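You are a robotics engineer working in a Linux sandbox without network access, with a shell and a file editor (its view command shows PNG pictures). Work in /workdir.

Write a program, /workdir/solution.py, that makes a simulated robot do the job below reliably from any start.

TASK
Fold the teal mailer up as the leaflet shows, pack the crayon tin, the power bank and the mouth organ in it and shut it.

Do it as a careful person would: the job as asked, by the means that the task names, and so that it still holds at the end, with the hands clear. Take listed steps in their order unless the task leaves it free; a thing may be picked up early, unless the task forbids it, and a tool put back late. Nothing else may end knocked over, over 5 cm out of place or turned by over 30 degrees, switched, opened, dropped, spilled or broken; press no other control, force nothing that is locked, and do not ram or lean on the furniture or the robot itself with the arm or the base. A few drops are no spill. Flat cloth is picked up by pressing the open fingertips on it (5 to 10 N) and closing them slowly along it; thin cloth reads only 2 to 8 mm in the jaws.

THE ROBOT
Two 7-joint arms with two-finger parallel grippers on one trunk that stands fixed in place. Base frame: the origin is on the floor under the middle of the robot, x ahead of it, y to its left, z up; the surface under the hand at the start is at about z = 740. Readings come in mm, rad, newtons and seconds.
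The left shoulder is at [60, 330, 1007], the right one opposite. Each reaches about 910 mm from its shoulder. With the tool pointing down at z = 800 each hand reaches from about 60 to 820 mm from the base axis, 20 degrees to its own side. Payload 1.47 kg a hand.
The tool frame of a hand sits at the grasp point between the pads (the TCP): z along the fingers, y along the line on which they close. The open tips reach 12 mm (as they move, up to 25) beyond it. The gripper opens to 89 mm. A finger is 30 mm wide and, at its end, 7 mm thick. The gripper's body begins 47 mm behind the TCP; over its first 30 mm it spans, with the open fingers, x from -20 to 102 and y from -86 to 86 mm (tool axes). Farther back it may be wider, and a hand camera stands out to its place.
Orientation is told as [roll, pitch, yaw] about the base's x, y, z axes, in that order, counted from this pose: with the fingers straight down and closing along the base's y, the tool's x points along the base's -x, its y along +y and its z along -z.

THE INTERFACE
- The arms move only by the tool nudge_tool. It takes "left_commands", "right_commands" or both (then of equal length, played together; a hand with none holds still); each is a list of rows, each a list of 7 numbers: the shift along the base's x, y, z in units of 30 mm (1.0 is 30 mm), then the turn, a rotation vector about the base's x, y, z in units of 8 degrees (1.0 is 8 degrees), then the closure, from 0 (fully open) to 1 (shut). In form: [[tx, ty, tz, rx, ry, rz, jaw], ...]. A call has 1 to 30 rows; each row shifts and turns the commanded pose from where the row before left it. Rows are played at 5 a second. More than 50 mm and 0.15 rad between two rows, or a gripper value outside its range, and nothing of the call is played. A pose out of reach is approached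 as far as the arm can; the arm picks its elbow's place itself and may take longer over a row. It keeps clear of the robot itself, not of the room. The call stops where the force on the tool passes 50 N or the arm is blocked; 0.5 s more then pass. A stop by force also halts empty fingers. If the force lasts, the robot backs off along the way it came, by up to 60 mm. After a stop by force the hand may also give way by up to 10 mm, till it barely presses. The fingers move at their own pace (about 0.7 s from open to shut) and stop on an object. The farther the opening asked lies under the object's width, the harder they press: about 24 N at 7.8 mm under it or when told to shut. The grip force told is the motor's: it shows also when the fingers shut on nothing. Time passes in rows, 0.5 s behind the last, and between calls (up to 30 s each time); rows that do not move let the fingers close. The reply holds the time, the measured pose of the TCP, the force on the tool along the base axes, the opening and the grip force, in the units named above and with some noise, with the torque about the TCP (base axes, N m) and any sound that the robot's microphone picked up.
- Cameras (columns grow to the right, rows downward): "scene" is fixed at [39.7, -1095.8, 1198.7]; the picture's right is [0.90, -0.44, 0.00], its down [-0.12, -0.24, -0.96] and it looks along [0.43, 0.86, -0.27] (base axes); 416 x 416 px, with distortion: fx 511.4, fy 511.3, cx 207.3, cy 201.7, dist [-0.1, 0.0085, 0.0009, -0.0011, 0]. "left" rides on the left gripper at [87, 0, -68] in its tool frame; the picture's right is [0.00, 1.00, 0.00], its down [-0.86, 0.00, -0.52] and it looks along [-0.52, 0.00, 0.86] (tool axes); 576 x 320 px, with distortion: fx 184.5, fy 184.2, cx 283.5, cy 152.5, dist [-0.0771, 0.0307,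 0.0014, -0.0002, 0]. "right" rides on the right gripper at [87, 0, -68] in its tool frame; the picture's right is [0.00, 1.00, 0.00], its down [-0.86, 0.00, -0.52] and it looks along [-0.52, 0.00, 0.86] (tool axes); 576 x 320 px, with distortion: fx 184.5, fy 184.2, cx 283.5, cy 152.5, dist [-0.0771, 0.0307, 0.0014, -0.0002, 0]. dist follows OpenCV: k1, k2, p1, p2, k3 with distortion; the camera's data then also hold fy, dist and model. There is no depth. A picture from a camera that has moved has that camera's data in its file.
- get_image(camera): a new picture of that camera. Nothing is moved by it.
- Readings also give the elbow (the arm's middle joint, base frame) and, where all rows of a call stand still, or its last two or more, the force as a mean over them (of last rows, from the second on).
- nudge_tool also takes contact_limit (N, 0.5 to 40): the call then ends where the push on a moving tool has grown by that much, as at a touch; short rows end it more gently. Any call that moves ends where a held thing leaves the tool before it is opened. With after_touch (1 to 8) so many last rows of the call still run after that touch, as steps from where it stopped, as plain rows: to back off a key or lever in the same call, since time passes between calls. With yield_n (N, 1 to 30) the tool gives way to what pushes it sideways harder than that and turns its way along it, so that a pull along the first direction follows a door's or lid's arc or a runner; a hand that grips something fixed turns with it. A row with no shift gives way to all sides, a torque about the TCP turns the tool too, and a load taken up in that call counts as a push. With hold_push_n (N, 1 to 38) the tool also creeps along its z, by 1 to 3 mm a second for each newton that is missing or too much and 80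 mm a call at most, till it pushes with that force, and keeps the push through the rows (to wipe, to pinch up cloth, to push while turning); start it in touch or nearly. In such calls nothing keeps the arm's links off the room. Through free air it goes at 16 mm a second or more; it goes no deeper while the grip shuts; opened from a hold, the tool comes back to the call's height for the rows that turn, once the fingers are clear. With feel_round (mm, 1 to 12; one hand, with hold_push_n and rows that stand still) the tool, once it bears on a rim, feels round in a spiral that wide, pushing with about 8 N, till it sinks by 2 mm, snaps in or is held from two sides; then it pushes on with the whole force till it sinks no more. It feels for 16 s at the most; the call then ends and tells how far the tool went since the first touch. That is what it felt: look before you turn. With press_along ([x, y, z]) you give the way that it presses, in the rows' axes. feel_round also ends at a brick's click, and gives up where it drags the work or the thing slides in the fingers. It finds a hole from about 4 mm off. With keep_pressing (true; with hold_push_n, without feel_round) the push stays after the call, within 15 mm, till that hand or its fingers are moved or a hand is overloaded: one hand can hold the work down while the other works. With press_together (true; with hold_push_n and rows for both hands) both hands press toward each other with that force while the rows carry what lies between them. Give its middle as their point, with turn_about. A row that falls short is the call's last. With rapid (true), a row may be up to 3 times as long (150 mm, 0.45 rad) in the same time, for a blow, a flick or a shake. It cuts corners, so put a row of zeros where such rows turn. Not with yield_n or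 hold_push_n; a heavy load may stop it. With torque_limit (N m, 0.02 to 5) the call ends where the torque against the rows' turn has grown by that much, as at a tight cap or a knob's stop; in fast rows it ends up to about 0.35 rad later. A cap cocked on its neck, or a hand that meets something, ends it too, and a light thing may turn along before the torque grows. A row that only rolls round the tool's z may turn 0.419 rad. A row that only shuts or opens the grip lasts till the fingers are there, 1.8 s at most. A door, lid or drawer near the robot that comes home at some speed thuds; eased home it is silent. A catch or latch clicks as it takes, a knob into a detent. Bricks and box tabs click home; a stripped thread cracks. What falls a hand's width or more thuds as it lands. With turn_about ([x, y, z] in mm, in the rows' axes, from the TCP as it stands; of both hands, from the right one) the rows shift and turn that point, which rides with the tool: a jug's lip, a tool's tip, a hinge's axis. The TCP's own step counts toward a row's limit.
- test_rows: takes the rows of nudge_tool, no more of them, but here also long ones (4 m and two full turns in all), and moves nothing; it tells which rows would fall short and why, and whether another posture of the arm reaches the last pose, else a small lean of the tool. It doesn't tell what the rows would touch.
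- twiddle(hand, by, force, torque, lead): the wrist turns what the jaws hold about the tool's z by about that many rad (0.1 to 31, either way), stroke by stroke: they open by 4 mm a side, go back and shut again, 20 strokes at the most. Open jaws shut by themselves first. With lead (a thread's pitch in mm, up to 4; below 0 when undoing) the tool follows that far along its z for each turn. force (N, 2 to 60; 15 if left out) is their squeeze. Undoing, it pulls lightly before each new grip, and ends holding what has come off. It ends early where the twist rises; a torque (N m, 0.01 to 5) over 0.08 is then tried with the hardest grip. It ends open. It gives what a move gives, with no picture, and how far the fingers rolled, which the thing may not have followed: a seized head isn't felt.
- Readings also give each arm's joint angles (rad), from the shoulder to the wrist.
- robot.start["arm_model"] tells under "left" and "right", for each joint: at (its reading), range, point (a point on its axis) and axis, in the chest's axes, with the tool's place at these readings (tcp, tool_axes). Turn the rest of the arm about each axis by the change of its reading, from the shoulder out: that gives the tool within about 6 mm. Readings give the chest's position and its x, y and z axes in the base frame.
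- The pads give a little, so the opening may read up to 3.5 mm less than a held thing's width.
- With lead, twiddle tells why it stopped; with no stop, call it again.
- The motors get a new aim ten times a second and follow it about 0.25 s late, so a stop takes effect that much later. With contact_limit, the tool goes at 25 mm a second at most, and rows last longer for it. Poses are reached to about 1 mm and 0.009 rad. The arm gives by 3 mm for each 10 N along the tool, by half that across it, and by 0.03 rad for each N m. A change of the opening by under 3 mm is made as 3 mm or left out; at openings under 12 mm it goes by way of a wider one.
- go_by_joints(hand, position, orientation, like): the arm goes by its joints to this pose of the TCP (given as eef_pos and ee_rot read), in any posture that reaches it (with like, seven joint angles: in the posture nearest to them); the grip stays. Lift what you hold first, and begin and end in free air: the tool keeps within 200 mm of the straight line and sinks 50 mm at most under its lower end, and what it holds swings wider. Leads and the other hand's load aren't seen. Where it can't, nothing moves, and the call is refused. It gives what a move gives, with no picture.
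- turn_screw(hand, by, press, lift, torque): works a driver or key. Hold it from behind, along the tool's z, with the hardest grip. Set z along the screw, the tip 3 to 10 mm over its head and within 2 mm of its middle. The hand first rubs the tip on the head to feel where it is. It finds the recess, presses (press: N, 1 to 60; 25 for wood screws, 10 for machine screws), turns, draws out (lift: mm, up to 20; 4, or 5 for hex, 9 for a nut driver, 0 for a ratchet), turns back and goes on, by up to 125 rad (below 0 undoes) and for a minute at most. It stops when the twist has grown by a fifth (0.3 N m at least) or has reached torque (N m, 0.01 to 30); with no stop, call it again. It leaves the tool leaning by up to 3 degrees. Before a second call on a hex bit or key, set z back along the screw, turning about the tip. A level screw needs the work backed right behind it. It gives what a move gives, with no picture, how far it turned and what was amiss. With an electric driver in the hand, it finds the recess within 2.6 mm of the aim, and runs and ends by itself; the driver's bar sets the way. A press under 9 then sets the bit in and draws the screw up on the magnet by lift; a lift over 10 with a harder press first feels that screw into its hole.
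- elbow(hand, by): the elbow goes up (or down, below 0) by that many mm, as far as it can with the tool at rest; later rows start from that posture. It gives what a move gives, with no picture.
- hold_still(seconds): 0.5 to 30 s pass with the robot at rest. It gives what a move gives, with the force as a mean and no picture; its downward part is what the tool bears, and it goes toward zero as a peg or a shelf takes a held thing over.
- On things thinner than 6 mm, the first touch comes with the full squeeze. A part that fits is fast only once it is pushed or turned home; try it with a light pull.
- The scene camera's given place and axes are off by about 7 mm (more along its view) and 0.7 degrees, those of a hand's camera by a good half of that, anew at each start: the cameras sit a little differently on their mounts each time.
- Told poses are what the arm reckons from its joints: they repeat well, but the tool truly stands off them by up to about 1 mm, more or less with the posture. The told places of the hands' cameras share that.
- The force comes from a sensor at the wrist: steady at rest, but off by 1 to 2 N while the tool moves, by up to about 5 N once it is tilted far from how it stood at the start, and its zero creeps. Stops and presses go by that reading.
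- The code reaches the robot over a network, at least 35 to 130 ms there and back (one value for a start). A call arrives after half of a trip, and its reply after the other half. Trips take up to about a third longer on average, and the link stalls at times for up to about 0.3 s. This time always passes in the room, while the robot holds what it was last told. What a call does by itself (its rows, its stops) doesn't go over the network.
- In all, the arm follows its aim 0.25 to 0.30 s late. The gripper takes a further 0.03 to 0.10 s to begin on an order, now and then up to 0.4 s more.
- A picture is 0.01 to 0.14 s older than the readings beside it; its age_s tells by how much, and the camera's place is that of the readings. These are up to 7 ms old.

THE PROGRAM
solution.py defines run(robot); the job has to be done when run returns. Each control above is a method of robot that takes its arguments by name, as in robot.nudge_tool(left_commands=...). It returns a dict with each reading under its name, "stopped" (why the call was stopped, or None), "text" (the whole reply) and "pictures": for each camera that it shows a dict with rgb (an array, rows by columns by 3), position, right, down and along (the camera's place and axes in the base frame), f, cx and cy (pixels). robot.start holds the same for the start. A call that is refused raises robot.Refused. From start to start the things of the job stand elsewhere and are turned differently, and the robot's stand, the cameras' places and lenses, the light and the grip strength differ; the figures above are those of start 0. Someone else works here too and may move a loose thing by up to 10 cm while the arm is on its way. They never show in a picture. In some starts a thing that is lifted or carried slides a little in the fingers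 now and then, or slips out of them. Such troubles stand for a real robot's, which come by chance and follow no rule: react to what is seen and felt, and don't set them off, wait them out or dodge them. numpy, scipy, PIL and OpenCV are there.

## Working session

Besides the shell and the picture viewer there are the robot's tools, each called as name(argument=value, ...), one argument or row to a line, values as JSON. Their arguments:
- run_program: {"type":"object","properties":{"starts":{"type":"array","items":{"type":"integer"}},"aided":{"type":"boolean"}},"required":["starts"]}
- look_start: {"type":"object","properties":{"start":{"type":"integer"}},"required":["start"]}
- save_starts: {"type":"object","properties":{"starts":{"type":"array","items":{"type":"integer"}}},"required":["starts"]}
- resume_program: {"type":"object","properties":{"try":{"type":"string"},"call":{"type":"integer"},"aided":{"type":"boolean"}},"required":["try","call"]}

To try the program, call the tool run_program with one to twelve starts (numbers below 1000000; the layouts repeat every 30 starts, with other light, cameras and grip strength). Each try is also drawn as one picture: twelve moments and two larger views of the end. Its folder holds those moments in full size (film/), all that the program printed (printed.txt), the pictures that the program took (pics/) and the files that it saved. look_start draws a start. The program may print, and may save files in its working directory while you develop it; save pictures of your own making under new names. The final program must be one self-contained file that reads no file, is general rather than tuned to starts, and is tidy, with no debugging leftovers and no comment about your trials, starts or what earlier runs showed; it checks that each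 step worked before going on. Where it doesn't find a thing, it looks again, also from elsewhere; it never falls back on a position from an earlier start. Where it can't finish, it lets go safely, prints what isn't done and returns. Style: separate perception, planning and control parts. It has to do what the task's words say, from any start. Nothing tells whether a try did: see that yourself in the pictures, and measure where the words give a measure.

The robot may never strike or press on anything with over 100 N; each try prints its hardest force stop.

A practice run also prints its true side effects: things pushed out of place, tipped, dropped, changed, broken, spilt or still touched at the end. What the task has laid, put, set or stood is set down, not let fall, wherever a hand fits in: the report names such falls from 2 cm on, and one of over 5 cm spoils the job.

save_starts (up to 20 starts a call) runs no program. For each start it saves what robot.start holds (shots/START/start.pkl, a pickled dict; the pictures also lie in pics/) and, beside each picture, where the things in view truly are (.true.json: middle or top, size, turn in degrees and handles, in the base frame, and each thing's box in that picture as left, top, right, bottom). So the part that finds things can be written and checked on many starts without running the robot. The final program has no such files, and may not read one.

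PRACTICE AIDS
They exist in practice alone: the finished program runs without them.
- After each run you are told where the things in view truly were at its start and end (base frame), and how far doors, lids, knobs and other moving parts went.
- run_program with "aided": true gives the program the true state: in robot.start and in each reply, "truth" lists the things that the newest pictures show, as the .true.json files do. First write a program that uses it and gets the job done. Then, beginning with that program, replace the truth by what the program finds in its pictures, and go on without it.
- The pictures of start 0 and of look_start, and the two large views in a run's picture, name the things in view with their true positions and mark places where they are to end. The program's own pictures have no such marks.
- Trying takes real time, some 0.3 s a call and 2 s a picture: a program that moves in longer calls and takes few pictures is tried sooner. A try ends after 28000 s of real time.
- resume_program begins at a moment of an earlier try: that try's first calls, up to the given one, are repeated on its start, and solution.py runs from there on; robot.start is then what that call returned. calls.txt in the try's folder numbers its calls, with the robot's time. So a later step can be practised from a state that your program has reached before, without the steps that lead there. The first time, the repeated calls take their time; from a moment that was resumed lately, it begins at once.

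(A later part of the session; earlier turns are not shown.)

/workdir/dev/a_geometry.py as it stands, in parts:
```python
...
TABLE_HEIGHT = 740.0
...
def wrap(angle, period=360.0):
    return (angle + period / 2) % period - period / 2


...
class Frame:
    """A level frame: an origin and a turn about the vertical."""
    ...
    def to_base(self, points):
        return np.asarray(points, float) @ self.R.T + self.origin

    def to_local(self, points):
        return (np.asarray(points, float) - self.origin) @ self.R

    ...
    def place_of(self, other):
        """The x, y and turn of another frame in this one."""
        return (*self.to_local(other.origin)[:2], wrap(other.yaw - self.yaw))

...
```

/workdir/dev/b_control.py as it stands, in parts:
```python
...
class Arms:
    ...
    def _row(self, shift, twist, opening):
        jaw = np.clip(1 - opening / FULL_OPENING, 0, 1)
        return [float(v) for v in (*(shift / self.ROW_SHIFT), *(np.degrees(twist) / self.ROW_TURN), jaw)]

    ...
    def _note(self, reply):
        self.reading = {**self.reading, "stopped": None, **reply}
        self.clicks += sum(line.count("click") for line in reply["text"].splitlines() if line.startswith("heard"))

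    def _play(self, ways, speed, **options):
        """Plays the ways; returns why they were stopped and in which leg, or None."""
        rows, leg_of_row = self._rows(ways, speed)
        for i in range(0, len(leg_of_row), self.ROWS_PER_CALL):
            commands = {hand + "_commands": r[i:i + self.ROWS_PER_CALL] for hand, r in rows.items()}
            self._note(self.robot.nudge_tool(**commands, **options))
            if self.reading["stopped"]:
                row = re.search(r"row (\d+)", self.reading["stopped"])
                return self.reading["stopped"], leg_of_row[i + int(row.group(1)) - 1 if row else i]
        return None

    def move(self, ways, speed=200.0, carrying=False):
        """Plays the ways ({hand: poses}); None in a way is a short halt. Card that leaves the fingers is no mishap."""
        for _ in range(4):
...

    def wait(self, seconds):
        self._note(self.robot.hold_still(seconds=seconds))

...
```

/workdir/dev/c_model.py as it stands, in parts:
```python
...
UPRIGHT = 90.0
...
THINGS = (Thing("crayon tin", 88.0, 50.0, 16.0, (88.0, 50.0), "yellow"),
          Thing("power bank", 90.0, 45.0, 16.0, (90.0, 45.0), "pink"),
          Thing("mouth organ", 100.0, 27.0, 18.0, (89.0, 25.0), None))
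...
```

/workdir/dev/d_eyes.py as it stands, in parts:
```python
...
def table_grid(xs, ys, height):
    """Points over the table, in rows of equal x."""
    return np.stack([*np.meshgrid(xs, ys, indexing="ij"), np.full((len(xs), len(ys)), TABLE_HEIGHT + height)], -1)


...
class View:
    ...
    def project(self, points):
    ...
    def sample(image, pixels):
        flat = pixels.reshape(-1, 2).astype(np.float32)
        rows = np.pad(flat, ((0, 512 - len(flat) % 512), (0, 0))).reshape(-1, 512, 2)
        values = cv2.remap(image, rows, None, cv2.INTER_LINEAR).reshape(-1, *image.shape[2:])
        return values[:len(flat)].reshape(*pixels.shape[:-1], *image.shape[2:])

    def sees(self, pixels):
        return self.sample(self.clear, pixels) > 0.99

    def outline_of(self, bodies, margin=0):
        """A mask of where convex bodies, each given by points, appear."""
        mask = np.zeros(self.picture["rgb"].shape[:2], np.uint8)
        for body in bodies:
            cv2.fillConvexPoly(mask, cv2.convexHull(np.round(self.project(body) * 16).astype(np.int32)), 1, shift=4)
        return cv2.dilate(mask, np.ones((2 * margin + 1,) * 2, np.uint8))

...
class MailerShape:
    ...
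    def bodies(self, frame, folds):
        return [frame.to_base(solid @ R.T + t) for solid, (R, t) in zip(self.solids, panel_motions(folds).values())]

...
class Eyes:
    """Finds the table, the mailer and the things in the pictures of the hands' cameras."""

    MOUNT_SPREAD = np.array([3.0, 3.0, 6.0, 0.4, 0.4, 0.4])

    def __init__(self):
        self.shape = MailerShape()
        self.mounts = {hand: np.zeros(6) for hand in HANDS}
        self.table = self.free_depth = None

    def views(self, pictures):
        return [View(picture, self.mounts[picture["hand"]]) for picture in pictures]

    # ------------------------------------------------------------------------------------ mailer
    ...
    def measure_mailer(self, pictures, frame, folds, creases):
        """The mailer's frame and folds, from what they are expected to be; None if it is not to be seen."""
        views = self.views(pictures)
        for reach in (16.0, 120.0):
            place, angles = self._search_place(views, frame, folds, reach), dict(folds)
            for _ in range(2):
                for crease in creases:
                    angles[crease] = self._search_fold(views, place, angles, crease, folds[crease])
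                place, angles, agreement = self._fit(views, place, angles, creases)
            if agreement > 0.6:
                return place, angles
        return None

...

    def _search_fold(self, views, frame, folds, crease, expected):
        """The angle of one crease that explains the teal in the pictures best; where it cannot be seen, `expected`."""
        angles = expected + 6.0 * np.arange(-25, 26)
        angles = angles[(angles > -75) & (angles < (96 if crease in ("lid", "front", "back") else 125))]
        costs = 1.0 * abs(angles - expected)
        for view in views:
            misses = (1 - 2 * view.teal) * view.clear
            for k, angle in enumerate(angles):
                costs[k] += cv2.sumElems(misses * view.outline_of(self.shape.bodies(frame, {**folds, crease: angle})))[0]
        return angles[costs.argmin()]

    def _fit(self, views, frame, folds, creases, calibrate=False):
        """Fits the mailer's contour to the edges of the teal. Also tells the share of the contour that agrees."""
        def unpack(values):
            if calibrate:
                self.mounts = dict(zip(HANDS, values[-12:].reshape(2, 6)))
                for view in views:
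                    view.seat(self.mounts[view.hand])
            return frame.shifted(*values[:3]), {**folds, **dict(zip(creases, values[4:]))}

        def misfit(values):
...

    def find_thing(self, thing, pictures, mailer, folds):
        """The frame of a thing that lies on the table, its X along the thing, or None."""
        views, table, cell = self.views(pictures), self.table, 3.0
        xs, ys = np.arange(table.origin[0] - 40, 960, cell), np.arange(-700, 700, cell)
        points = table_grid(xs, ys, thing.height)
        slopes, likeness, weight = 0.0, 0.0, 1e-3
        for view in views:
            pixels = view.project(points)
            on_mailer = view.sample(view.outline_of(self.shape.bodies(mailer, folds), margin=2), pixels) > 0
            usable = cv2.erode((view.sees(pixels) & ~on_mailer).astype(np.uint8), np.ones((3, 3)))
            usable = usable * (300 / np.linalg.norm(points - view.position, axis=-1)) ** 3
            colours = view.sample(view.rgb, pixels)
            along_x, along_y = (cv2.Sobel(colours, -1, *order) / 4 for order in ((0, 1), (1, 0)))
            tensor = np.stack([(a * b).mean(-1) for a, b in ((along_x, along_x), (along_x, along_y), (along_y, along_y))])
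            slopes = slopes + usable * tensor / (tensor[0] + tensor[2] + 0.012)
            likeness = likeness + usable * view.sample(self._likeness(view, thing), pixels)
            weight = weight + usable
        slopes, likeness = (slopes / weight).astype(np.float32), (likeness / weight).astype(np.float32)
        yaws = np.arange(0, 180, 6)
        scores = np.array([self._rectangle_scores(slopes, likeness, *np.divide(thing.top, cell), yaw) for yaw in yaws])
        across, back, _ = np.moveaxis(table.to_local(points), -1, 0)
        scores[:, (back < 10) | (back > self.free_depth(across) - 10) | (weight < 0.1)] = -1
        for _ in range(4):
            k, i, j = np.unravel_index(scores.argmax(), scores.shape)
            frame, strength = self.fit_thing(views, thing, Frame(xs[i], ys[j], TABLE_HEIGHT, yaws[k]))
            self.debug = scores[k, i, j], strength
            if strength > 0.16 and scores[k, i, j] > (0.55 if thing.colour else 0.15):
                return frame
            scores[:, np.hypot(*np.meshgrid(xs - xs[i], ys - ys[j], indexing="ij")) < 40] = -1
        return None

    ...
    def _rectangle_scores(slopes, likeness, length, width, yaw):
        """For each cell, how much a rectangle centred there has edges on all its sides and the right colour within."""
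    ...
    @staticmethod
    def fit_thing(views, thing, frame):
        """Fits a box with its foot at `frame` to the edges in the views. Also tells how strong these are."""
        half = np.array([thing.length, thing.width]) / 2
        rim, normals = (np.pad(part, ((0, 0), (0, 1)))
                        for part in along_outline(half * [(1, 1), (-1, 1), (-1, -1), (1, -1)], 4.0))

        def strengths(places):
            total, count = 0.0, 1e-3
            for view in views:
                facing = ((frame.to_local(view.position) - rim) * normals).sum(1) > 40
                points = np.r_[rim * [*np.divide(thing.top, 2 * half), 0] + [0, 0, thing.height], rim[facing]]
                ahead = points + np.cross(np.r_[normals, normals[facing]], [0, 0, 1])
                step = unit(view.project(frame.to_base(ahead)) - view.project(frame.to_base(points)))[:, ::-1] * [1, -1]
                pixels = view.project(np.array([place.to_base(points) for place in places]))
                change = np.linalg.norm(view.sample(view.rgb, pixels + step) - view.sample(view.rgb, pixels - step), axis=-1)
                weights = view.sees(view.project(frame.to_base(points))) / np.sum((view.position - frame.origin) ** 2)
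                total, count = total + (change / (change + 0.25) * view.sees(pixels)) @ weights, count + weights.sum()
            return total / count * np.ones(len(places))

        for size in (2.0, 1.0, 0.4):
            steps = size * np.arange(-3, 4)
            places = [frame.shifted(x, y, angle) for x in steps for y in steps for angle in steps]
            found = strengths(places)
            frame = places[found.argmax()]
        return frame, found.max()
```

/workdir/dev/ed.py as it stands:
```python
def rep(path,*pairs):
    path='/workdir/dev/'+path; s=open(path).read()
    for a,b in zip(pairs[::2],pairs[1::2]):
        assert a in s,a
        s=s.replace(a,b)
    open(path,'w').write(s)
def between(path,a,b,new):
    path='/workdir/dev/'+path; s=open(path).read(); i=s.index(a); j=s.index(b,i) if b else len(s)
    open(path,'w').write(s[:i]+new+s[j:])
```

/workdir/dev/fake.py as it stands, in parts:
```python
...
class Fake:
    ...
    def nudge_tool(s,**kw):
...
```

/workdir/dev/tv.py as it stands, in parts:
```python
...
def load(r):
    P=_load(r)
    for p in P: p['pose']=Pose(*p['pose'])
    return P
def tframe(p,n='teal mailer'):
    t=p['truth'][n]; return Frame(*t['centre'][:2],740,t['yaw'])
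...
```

```bash
cd /workdir && sed -n 1,50p runs/037_start9/log.txt | cut -c1-200; for s in 14 22 9 24; do echo "### $s"; grep -h "====\| J[-0-9]\|False\|none\|STOP" runs/037_start$s/log.txt | cut -c1-130 | head -40; done
```

```text
#3 6s survey_pictu:1128 l(480,202,270) r(480,-200,270) M(701,-32,1)y96 t0 tin(690,-369,748)y28 t0 bank(544,-265,748)y19 t0 organ(611,270,749)y118 t0 
#6 10s survey_pictu:1128 l(559,260,270) r(561,-260,270) 
#9 15s survey_pictu:1128 l(570,199,251) r(569,-200,251) 
#12 19s survey_pictu:1128 l(560,201,249) r(561,-200,250) 
TABLE 435.4 -90.02 foot 455 4,1,-6 0,-6,1
SEE crayon tin 1,1,0 1.34 0.28
SEE power bank 0,1,-0 1.53 0.33
SEE mouth organ -1,1,0 0.48 0.34
==== #14 lay the blank out at the table's edge 
#15 29s pick:1183 l(221,47,240) r(-215,180,90) M(0,-1,1)y-0 t0 
SEE power bank 3,0,0 1.35 0.26
#17 31s pick:1191 r(-215,177,37) o67 
#18 33s pick:touc r(-215,176,8) o67 
#19 35s pick:1195 r(-215,176,4) o45 
#20 36s pick:1197 r(-215,177,28) o45 bank(542,-265,772)y18 t1 
#21 38s clear_space:1231 r(-359,189,26) o34 bank(545,-359,748)y20 t0  STOP stopped in row 6 (right hand): the held thing left the tool; the comma
#22 40s let_go:touc r(-360,188,8) o38  STOP stopped in row 6 (right hand): the force on the tool changed by as muc
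#23 44s let_go:1105 r(-360,188,180) o50 bank(544,-353,748)y18 t0 
#24 48s look:1143 l(131,56,240) r(-128,83,240) 
SEE -0.5,0.4,-0.0 f=1(999) b=1(-0) Lid=-1(-0) Tk=1(-0) LfE=1(999) LbE=0(0) LWg=-1(0) Lo=1(-0) Lt=-4(0) Li=4(0) RfE=0(-0) RbE=0(0) RWg=-1(0) Ro=1(-0) Rt=-5(0) Ri=4(0)
#27 56s pick:1183 l(221,48,240) r(-214,178,89) M(0,0,1)y0 t0 
SEE power bank 3,1,1 1.21 0.21
#29 60s pick:1183 l(221,48,240) r(-300,187,90) 
SEE power bank 2,0,0 1.20 0.25
#31 62s pick:1191 r(-302,187,37) o68 
#32 64s pick:touc r(-302,187,8) o68 
#33 66s pick:1195 r(-301,187,4) o45 
#34 67s pick:1197 r(-302,187,29) o45 bank(544,-353,773)y18 t1 
#35 68s clear_space:1231 r(-360,189,29) o45 bank(548,-411,773)y18 t1 
#36 70s set_down:touc r(-359,188,4) o45 bank(549,-410,748)y18 t0  STOP stopped in row 6 (right hand): the force on the tool changed by as muc
#37 72s set_down:1216 r(-360,188,5) o55 
#38 73s set_down:1218 r(-360,189,95) o55 
#39 79s pick:1183 l(309,59,91) r(-216,93,241) 
SEE mouth organ 0,1,0 0.44 0.31
#41 82s pick:1191 l(311,59,34) o49 
#42 84s pick:touc l(310,59,6) o49 
#43 85s pick:1195 l(310,58,4) o27 
#44 87s pick:1197 l(310,59,28) o27 organ(610,269,773)y119 t1 
#45 89s clear_space:1231 l(450,44,28) o27 organ(610,410,772)y119 t1 
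#46 90s set_down:touc l(449,43,4) o27 organ(611,408,749)y119 t0  STOP stopped in row 6 (left hand): the force on the tool changed by as much
#47 92s set_down:1216 l(449,43,5) o37 
#48 93s set_down:1218 l(449,43,95) o37 
#49 99s look:1143 l(130,58,240) r(-129,85,241) 
SEE -0.2,0.4,-0.0
#52 107s swing:1279 l(165,190,60) r(-146,43,61) 
INPLACE True 207 2
#55 108s swing:1280 r(-146,42,9) l(163,188,9) 
#56 109s swing:1281 r(-146,41,3) F(-1,1,3) l(164,189,1) M(0,0,2)y0 t0 
#57 116s swing:1282 r(-146,41,3) F(-1,-1,3) l(5,346,-1) M(-8,98,2)y36 t0 
#58 117s swing:1283 r(-145,44,38) l(5,345,41) M(-7,98,2)y36 t0 
### 14
==== #14 lay the blank out at the table's edge 
#22 40s set_down:touc r(325,307,4) o50 tin(613,-411,748)y-5 t0  STOP stopped in row 6 (right hand): the force on the tool changed 
#32 56s set_down:touc r(373,177,4) o45 bank(474,-409,748)y132 t0  STOP stopped in row 6 (right hand): the force on the tool change
#43 77s set_down:touc l(-390,-123,4) o27 organ(459,408,749)y91 t0  STOP stopped in row 6 (left hand): the force on the tool change
INPLACE False 16 5
==== #71 fold the back wall up 
==== #97 fold the front wall up bW=90 LbE=-40 Lid=-38 RbE=-40
==== #118 fold the right front ear in bW=89 fW=91 LbE=-40 LfE=-25 Lid=-38 RbE=-40 RfE=-25
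==== #134 fold the right back ear in bW=89 fW=86 LbE=-40 LfE=-25 Lid=-38 RbE=-40 RfE=89
==== #151 fold the left front ear in bW=84 fW=86 LbE=-40 LfE=-25 Lid=-38 RbE=90 RfE=89
==== #168 fold the left back ear in bW=84 fW=86 LbE=-40 LfE=89 Lid=-38 RbE=90 RfE=89
==== #184 stand the walls upright bW=83 fW=86 LbE=90 LfE=89 Lid=-39 RbE=90 RfE=89
==== #248 roll the right side wall over and lock it bW=86 fW=91 LbE=90 LfE=87 Lid=-39 RbE=89 RfE=87
#258 540s roll_side_wa:1431 l(-40,3,87) r(200,-48,54) J46,-33,-47,175,8,37,2 M(-1,-1,2)y0 t0 
#266 548s roll_side_wa:1433 r(178,-46,-6) J91,-22,-82,173,29,16,-15 
#267 551s roll_side_wa:1434 r(167,-47,62) J53,-33,-45,175,13,33,6 RiW=8 RoW=17 RWt=8
#279 580s roll_side_wa:1449 r(91,-7,23) o10 M(1,0,3)y0 t1 RiW=100 STOP stopped in row 5 (left hand): the force on the tool passed 
#285 599s roll_side_wa:1431 l(-40,3,88) r(200,-46,54) J48,-34,-50,175,6,36,2 M(0,-1,1)y0 t0 
#293 607s roll_side_wa:1433 r(178,-46,-5) J91,-23,-83,173,26,16,-13 
#294 610s roll_side_wa:1434 r(167,-47,62) J54,-34,-46,174,12,33,7 
#318 661s roll_side_wa:1431 l(-41,2,87) r(200,-47,54) J48,-34,-50,175,5,36,3 
#326 670s roll_side_wa:1433 r(178,-45,-6) J92,-23,-83,173,25,15,-12 
#327 672s roll_side_wa:1434 r(167,-47,62) J54,-34,-46,174,11,33,7 
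#351 722s roll_side_wa:1431 l(-40,3,87) r(200,-47,54) J48,-35,-50,175,5,36,4 M(0,-1,1)y0 t0 
#359 731s roll_side_wa:1433 r(178,-47,-6) J92,-23,-83,174,25,15,-11 
#360 733s roll_side_wa:1434 r(167,-46,62) J55,-34,-47,175,11,32,7 
### 22
==== #14 lay the blank out at the table's edge 
#22 40s set_down:touc r(382,-84,5) o50 tin(569,-408,748)y-116 t0  STOP stopped in row 6 (right hand): the force on the tool change
#32 58s set_down:touc r(483,15,4) o45 bank(687,-482,748)y149 t0  STOP stopped in row 6 (right hand): the force on the tool changed
#42 77s set_down:touc l(-386,225,5) o27 organ(688,409,749)y-169 t0  STOP stopped in row 6 (left hand): the force on the tool chang
==== #66 fold the back wall up 
==== #91 fold the front wall up bW=90 LbE=-40 Lid=-38 RbE=-40
==== #111 fold the right front ear in bW=89 fW=90 LbE=-40 LfE=-25 Lid=-38 RbE=-40 RfE=-25
#121 269s fold_front_e:1384 r(68,-25,7) J-28,47,63,117,-55,53,-86 fW=84 RfE=152
#123 284s fold_front_e:1387 r(119,-30,76) J-36,26,65,123,-32,50,-23 RfE=91
#124 286s fold_front_e:1388 r(169,-50,151) J-56,-7,75,128,8,54,-17 l(-42,1,94) M(-1,-4,1)y0 t0 
#125 291s look:1143 l(-130,63,240) r(130,54,240) J-105,-31,104,98,46,78,80 
==== #128 fold the right back ear in bW=88 fW=84 LbE=-40 LfE=-25 Lid=-38 RbE=-40 RfE=91
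==== #144 fold the left front ear in bW=83 fW=84 LbE=-40 LfE=-25 Lid=-38 RbE=90 RfE=91
==== #160 fold the left back ear in bW=83 fW=85 LbE=-40 LfE=90 Lid=-39 RbE=90 RfE=91
==== #176 stand the walls upright bW=84 fW=85 LbE=90 LfE=90 Lid=-39 RbE=90 RfE=91
==== #222 roll the right side wall over and lock it bW=85 fW=91 LbE=90 LfE=88 Lid=-39 RbE=90 RfE=90
==== #262 roll the left side wall over and lock it bW=88 fW=91 LbE=90 LfE=88 Lid=-40 RbE=90 RfE=90 RiW=85 RoW=90 RWt=94
==== #292 push the box onto the table bW=89 fW=90 LbE=90 LfE=90 LiW=86 LoW=90 LWt=94 Lid=-40 RbE=90 RfE=90 RiW=85 RoW=90 RWt=94
==== #301 pack the crayon tin bW=89 fW=90 LbE=90 LfE=90 LiW=86 LoW=90 LWt=94 Lid=-42 RbE=90 RfE=90 RiW=85 RoW=90 RWt=94
#311 663s set_down:touc r(1,4,7) o50 tin(510,-5,751)y0 t0  STOP stopped in row 16 (right hand): the force on the tool changed by a
==== #318 pack the power bank bW=89 fW=90 LbE=90 LfE=90 LiW=86 LoW=90 LWt=94 Lid=-42 RbE=90 RfE=90 RiW=85 RoW=90 RWt=94
#329 703s set_down:touc r(0,4,22) o45 bank(508,-4,767)y0 t0  STOP stopped in row 13 (right hand): the force on the tool changed by
==== #336 pack the mouth organ bW=89 fW=90 LbE=90 LfE=90 LiW=86 LoW=90 LWt=94 Lid=-42 RbE=90 RfE=90 RiW=85 RoW=90 RWt=94
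#346 738s set_down:touc l(0,4,38) o27 organ(510,-6,784)y-90 t0  STOP stopped in row 10 (left hand): the force on the tool changed 
==== #352 fold the tuck flap bW=89 fW=90 LbE=90 LfE=90 LiW=86 LoW=90 LWt=94 Lid=-42 RbE=90 RfE=90 RiW=85 RoW=90 RWt=94
INPLACE False 115 161
==== #373 fold the wings bW=90 fW=90 LbE=90 LfE=90 LiW=86 LoW=90 LWt=94 Lid=-43 RbE=90 RfE=90 RiW=85 RWg=-12 RoW=90 RWt=94 Tk=85
==== #390 shut the lid bW=90 fW=90 LbE=90 LfE=90 LiW=86 LWg=97 LoW=90 LWt=94 Lid=-45 RbE=90 RfE=90 RiW=85 RWg=96 RoW=90 RWt=94 Tk=
### 9
==== #14 lay the blank out at the table's edge 
#21 38s clear_space:1231 r(-359,189,26) o34 bank(545,-359,748)y20 t0  STOP stopped in row 6 (right hand): the held thing left the 
#22 40s let_go:touc r(-360,188,8) o38  STOP stopped in row 6 (right hand): the force on the tool changed by as muc
#36 70s set_down:touc r(-359,188,4) o45 bank(549,-410,748)y18 t0  STOP stopped in row 6 (right hand): the force on the tool change
#46 90s set_down:touc l(449,43,4) o27 organ(611,408,749)y119 t0  STOP stopped in row 6 (left hand): the force on the tool changed 
==== #92 fold the back wall up 
==== #117 fold the front wall up bW=86 LbE=-31 Lid=-36 RbE=-31
#122 271s fold_front_w:1365 l(-58,20,43) r(62,-142,31) J-48,-27,97,156,-44,-1,-82 
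#127 278s fold_front_w:1368 r(61,-122,-20) F(0,-5,1) J-67,-40,114,151,-42,-13,-78 M(0,2,1)y1 t0 
#128 283s fold_front_w:1370 r(63,-35,40) F(0,-2,3) J-115,-20,149,125,13,34,-155 M(0,3,1)y1 t0 fW=131
#129 285s fold_front_w:1370 r(62,-29,32) F(2,-5,9) J-116,-22,149,124,15,33,-156 fW=142 LfE=-14 RfE=-14
#130 286s fold_front_w:1370 r(62,-26,28) F(3,-8,15) J-117,-23,150,123,16,33,-158 fW=148 LfE=-31 RfE=-31
#132 310s fold_front_w:1373 r(62,-93,99) J-81,5,122,144,-41,28,-106 fW=91 LfE=-26 RfE=-26
#135 322s look:1143 l(-128,61,241) r(129,57,242) J-114,-19,123,100,32,70,89 
==== #138 fold the right front ear in bW=85 fW=91 LbE=-31 LfE=-26 Lid=-36 RbE=-31 RfE=-26
==== #154 fold the right back ear in bW=84 fW=86 LbE=-31 LfE=-26 Lid=-36 RbE=-31 RfE=90
==== #170 fold the left front ear in bW=82 fW=86 LbE=-31 LfE=-26 Lid=-36 RbE=89 RfE=90
==== #186 fold the left back ear in bW=82 fW=85 LbE=-31 LfE=92 Lid=-37 RbE=89 RfE=90
==== #202 stand the walls upright bW=81 fW=85 LbE=90 LfE=91 Lid=-37 RbE=89 RfE=90
==== #234 roll the right side wall over and lock it bW=85 fW=91 LbE=90 LfE=89 Lid=-37 RbE=88 RfE=89
==== #275 roll the left side wall over and lock it bW=88 fW=90 LbE=90 LfE=89 Lid=-38 RbE=90 RfE=90 RiW=88 RoW=90 RWt=91
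INPLACE False 58 34
SEE none
### 24
==== #14 lay the blank out at the table's edge 
#23 52s set_down:touc r(37,616,4) o50 tin(663,-408,748)y100 t0  STOP stopped in row 6 (right hand): the force on the tool changed 
#33 73s set_down:touc r(229,578,5) o45 bank(466,-408,748)y-47 t0  STOP stopped in row 6 (right hand): the force on the tool change
INPLACE False 22 7
==== #72 fold the back wall up 
==== #98 fold the front wall up bW=90 LbE=-41 Lid=-38 RbE=-41
#103 230s fold_front_w:1365 l(-58,21,43) r(62,-142,32) J-9,-29,81,167,-23,7,-85 
#109 239s fold_front_w:1368 r(62,-123,-20) F(1,-6,-0) J-40,-37,108,164,-26,-8,-80 
#117 283s look:1143 l(-129,59,241) r(132,55,241) J-55,-19,67,120,35,69,88 
==== #120 fold the right front ear in bW=89 fW=90 LbE=-41 LfE=-23 Lid=-38 RbE=-41 RfE=-23
==== #136 fold the right back ear in bW=89 fW=85 LbE=-41 LfE=-23 Lid=-38 RbE=-41 RfE=90
==== #153 fold the left front ear in bW=83 fW=85 LbE=-41 LfE=-23 Lid=-38 RbE=90 RfE=89
==== #169 fold the left back ear in bW=83 fW=84 LbE=-41 LfE=90 Lid=-39 RbE=90 RfE=89
==== #185 stand the walls upright bW=83 fW=84 LbE=91 LfE=90 Lid=-39 RbE=90 RfE=89
==== #221 roll the right side wall over and lock it bW=91 fW=90 LbE=90 LfE=89 Lid=-39 RbE=90 RfE=87
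SEE none
```

```bash
cd /workdir && cat dev/tv.py dev/ed.py; cat > /tmp/p1.py <<'E'
exec(open('/workdir/dev/tv.py').read())
P=load('037_start22')
S=[p for p in P if p['who'].startswith('pack')]
print([(p['call'],p['who']) for p in S])
im=np.vstack([np.hstack([S[i]['rgb'],S[i+1]['rgb']]) for i in (0,2,4)])
cv2.imwrite('/workdir/z.png',im[...,::-1])
E
python3 /tmp/p1.py
```

```text
import sys,time;sys.path.insert(0,'/workdir/dev')
import vis
from vis import montage,load as _load
exec(''.join(open('/workdir/dev/'+f).read() for f in('a_geometry.py','b_control.py','c_model.py','d_eyes.py','e_plan.py')))
np.set_printoptions(precision=1,suppress=True,linewidth=200)
def load(r):
    P=_load(r)
    for p in P: p['pose']=Pose(*p['pose'])
    return P
def tframe(p,n='teal mailer'):
    t=p['truth'][n]; return Frame(*t['centre'][:2],740,t['yaw'])
def tfolds(p):
    m={'front wall':'front','back wall':'back','tuck flap':'tuck'}
    return {m.get(k,k.replace(' wall top',' top').replace(' wall','').replace(' lid wing',' wing')):t['now'] for k,t in p['truth'].items() if 'now' in t}
def draw(E,v,F,folds,s=2):
    im=cv2.resize(np.clip(v.rgb*255*(0.6+0.4*v.clear[...,None]),0,255).astype(np.uint8),None,fx=s,fy=s,interpolation=cv2.INTER_CUBIC)
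    for q in E.shape.contour(v,F,folds)[2]: cv2.circle(im,tuple(int(round((c+.5)*s-.5)) for c in q),1,(255,0,0),-1)
    return im
def rep(path,*pairs):
    path='/workdir/dev/'+path; s=open(path).read()
    for a,b in zip(pairs[::2],pairs[1::2]):
        assert a in s,a
        s=s.replace(a,b)
    open(path,'w').write(s)
def between(path,a,b,new):
    path='/workdir/dev/'+path; s=open(path).read(); i=s.index(a); j=s.index(b,i) if b else len(s)
    open(path,'w').write(s[:i]+new+s[j:])
[(309, 'pack<<lambda>'), (314, 'pack<<lambda>'), (327, 'pack<<lambda>'), (332, 'pack<<lambda>'), (344, 'pack<<lambda>'), (349, 'pack<<lambda>')]
```

View /workdir/z.png

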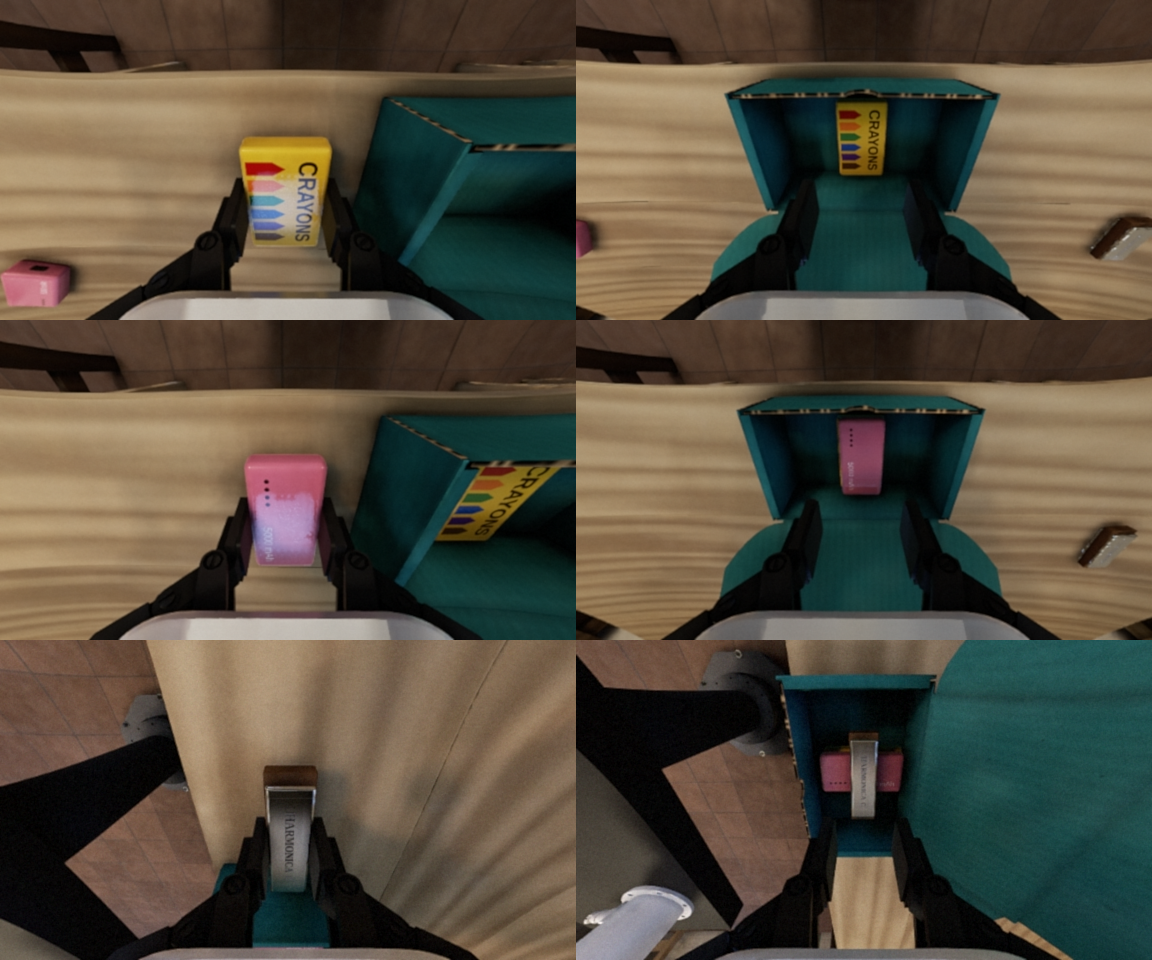

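```bash
cd /workdir
cat > /tmp/e1.py <<'E'
exec(open('/workdir/dev/ed.py').read())
rep('b_control.py','''    def wait(self, seconds):''','''    def rub_down(self, hand, force, openings):
        """Presses straight down while the jaws go through the openings."""
        rows = [self._row(np.zeros(3), np.zeros(3), opening) for opening in openings for _ in range(5)]
        self._note(self.robot.nudge_tool(**{hand + "_commands": rows}, hold_push_n=force, press_along=[0, 0, -1]))
        self.asked[hand] = openings[-1]

    def wait(self, seconds):''')
rep('d_eyes.py','''                    angles[crease] = self._search_fold(views, place, angles, crease, folds[crease])
''','''                    angles.update(self._search_fold(views, place, angles, crease, folds))
''')
between('d_eyes.py','    def _search_fold(','    def _fit(','''    def _search_fold(self, views, frame, folds, crease, expected):
        """The state of one crease that explains the teal in the pictures best; where it cannot be seen, as expected.

        With an outer wall go the few shapes that the rest of its side flap can take.
        """
        if crease.endswith("outer"):
            names = [crease.replace("outer", part) for part in ("outer", "top", "inner")]
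            states = [(outer, *shape) for outer in range(0, 79, 6) for shape in ((8, 0), (33, 25), (55, 57))]
            choices = [dict(zip(names, state)) for state in [(0, 0, 0), (UPRIGHT,) * 3, *states]]
        else:
            most = 96 if crease in ("lid", "front", "back") else 125
            choices = [{crease: angle} for angle in expected[crease] + 6.0 * np.arange(-25, 26) if -75 < angle < most]
        costs = np.array([sum(abs(angle - expected[name]) for name, angle in choice.items()) for choice in choices], float)
        for view in views:
            misses = (1 - 2 * view.teal) * view.clear
            for k, choice in enumerate(choices):
                costs[k] += cv2.sumElems(misses * view.outline_of(self.shape.bodies(frame, {**folds, **choice})))[0]
        return choices[costs.argmin()]

''')
between('d_eyes.py','    def find_thing(','            colours = view.sample(view.rgb, pixels)\n            along_x','''    def find_thing(self, thing, pictures, mailer, folds):
        """The frame of a thing that lies on the table, its X along the thing, or None."""
        points = table_grid(np.arange(self.table.origin[0] - 40, 960, self.CELL), np.arange(-700, 700, self.CELL), 0)
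        across, back, _ = np.moveaxis(self.table.to_local(points), -1, 0)
        on_table = (back > 10) & (back < self.free_depth(across) - 10)
        return self._find(thing, self.views(pictures), points, on_table, self.shape.bodies(mailer, folds))

    def find_near(self, thing, pictures, foot, reach):
        """The frame of a thing whose underside is level with the point `foot` and within `reach` of it, or None."""
        steps = np.arange(-reach - 70, reach + 70, self.CELL)
        points = foot + table_grid(steps, steps, -TABLE_HEIGHT)
        return self._find(thing, self.views(pictures), points, np.linalg.norm(points - foot, axis=-1) < reach, [])

    def _find(self, thing, views, feet, allowed, screens):
        """Searches a grid of places for the thing's top face; `screens` are bodies that may hide it."""
        points = feet + [0, 0, thing.height]
        slopes, likeness, weight = 0.0, 0.0, 1e-3
        for view in views:
            pixels = view.project(points)
            hidden = view.sample(view.outline_of(screens, margin=2), pixels) > 0
            usable = cv2.erode((view.sees(pixels) & ~hidden).astype(np.uint8), np.ones((3, 3)))
            usable = usable * (300 / np.linalg.norm(points - view.position, axis=-1)) ** 3
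''')
between('d_eyes.py','        scores = np.array([self._rectangle_scores(','        return None\n\n    @staticmethod\n    def _likeness','''        scores = np.array([self._rectangle_scores(slopes, likeness, *np.divide(thing.top, self.CELL), yaw) for yaw in yaws])
        scores[:, ~allowed | (weight < 0.1)] = -1
        for _ in range(4):
            k, i, j = np.unravel_index(scores.argmax(), scores.shape)
            frame, strength = self._fit_thing(views, thing, Frame(*feet[i, j], yaws[k]))
            self.debug = scores[k, i, j], strength
            if strength > 0.16 and scores[k, i, j] > (0.55 if thing.colour else 0.15):
                return frame
            scores[:, np.linalg.norm(feet - feet[i, j], axis=-1) < 40] = -1
''')
rep('d_eyes.py','def fit_thing(','def _fit_thing(','''    MOUNT_SPREAD = np.array([3.0, 3.0, 6.0, 0.4, 0.4, 0.4])
''','''    MOUNT_SPREAD = np.array([3.0, 3.0, 6.0, 0.4, 0.4, 0.4])
    CELL = 3.0
''')
E
python3 /tmp/e1.py
cat > /tmp/p2.py <<'E'
exec(open('/workdir/dev/tv.py').read())
import pickle,glob
for run in sys.argv[1:]:
    P=load(run); S=pickle.load(open(sorted(glob.glob('/workdir/runs/%s/state*.pkl'%run))[0],'rb'))
    E=Eyes(); E.mounts=S['eyes']
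    Q=[p for p in P if p['who'].startswith('pack')]
    L=[p for p in P if p['who'].startswith('look<pack')]
    def show(tag,t,pics,foot,reach):
        t0=time.time(); r=E.find_near(t,pics,np.array(foot,float),reach); T=pics[-1]['truth'][t.name]
        print(tag,t.name,r and np.array([*Frame(*T['centre'],T['yaw']).place_of(r)[:2],wrap(r.yaw-T['yaw'],180)]),'%.2f %.2f'%E.debug,'%.1fs'%(time.time()-t0))
    for i,t in enumerate(THINGS):
        p=Q[2*i]; show('hand',t,[p],[*p['pose'].p[:2],764],35)
        F=tframe(p); lv=3+16*i
        show('box ',t,[Q[2*i+1]],F.to_base([0,4,lv]),60)
        show('look',t,L[2*i:2*i+2],F.to_base([0,4,lv]),60)
        if i: show('look floor',t,L[2*i:2*i+2],F.to_base([0,4,3]),60)
        for u in THINGS[i+1:]:
            for l in (3,lv+16): show('  neg',u,L[2*i:2*i+2],F.to_base([0,4,l]),60)
E
python3 /tmp/p2.py 037_start22 034_start29
```

```text
hand crayon tin None -1.00 0.07 0.3s
box  crayon tin [ 0.4 -0.4  0. ] 1.30 0.33 0.2s
look crayon tin [ 0.  -0.4  0.4] 1.42 0.29 0.2s
  neg power bank None -0.54 0.14 0.4s
  neg power bank None -0.59 0.14 0.3s
  neg mouth organ None -0.50 0.15 0.4s
  neg mouth organ None -0.48 0.12 0.4s
hand power bank [-1.1 -0.9  0. ] 0.97 0.19 0.2s
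box  power bank [-3.  -0.6 -0.4] 1.69 0.29 0.2s
look power bank [ 1.   0.4 -0.4] 1.67 0.27 0.2s
look floor power bank [ -3.  -13.4   0. ] 1.27 0.18 0.2s
  neg mouth organ None -0.54 0.10 0.4s
  neg mouth organ None -0.46 0.09 0.4s
hand mouth organ [-11.3   2.7   0.6] 0.24 0.30 0.2s
box  mouth organ [-0.4  1.4 -0.6] 0.51 0.37 0.2s
look mouth organ [-0.6  0.  -0.4] 0.72 0.33 0.2s
look floor mouth organ None -0.38 0.12 0.3s
hand crayon tin [-7.9 -0.7 -1. ] 0.57 0.23 0.2s
box  crayon tin [ 0.  -0.3 -0.4] 1.20 0.35 0.2s
look crayon tin [-0.  -1.3 -0.4] 1.31 0.27 0.2s
  neg power bank None -0.56 0.14 0.3s
  neg power bank None -0.59 0.11 0.3s
  neg mouth organ None -0.55 0.14 0.3s
  neg mouth organ None -0.48 0.15 0.3s
hand power bank [ 7.3 -1.1  0. ] 0.66 0.20 0.2s
box  power bank [ 2.6 -0.5 -0.6] 1.59 0.35 0.2s
look power bank [-0.6  0.5  0. ] 1.66 0.26 0.2s
look floor power bank [ 2.8 14.3 -0.4] 1.29 0.19 0.2s
  neg mouth organ None -0.54 0.12 0.4s
  neg mouth organ None -0.51 0.10 0.4s
hand mouth organ [-10.3   0.2  -1.6] 0.28 0.27 0.2s
box  mouth organ [0.5 1.4 0. ] 0.52 0.38 0.2s
look mouth organ [-0.1  0.6  0. ] 0.58 0.30 0.2s
look floor mouth organ [-10.1  -8.    0.6] 0.29 0.22 0.2s
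```

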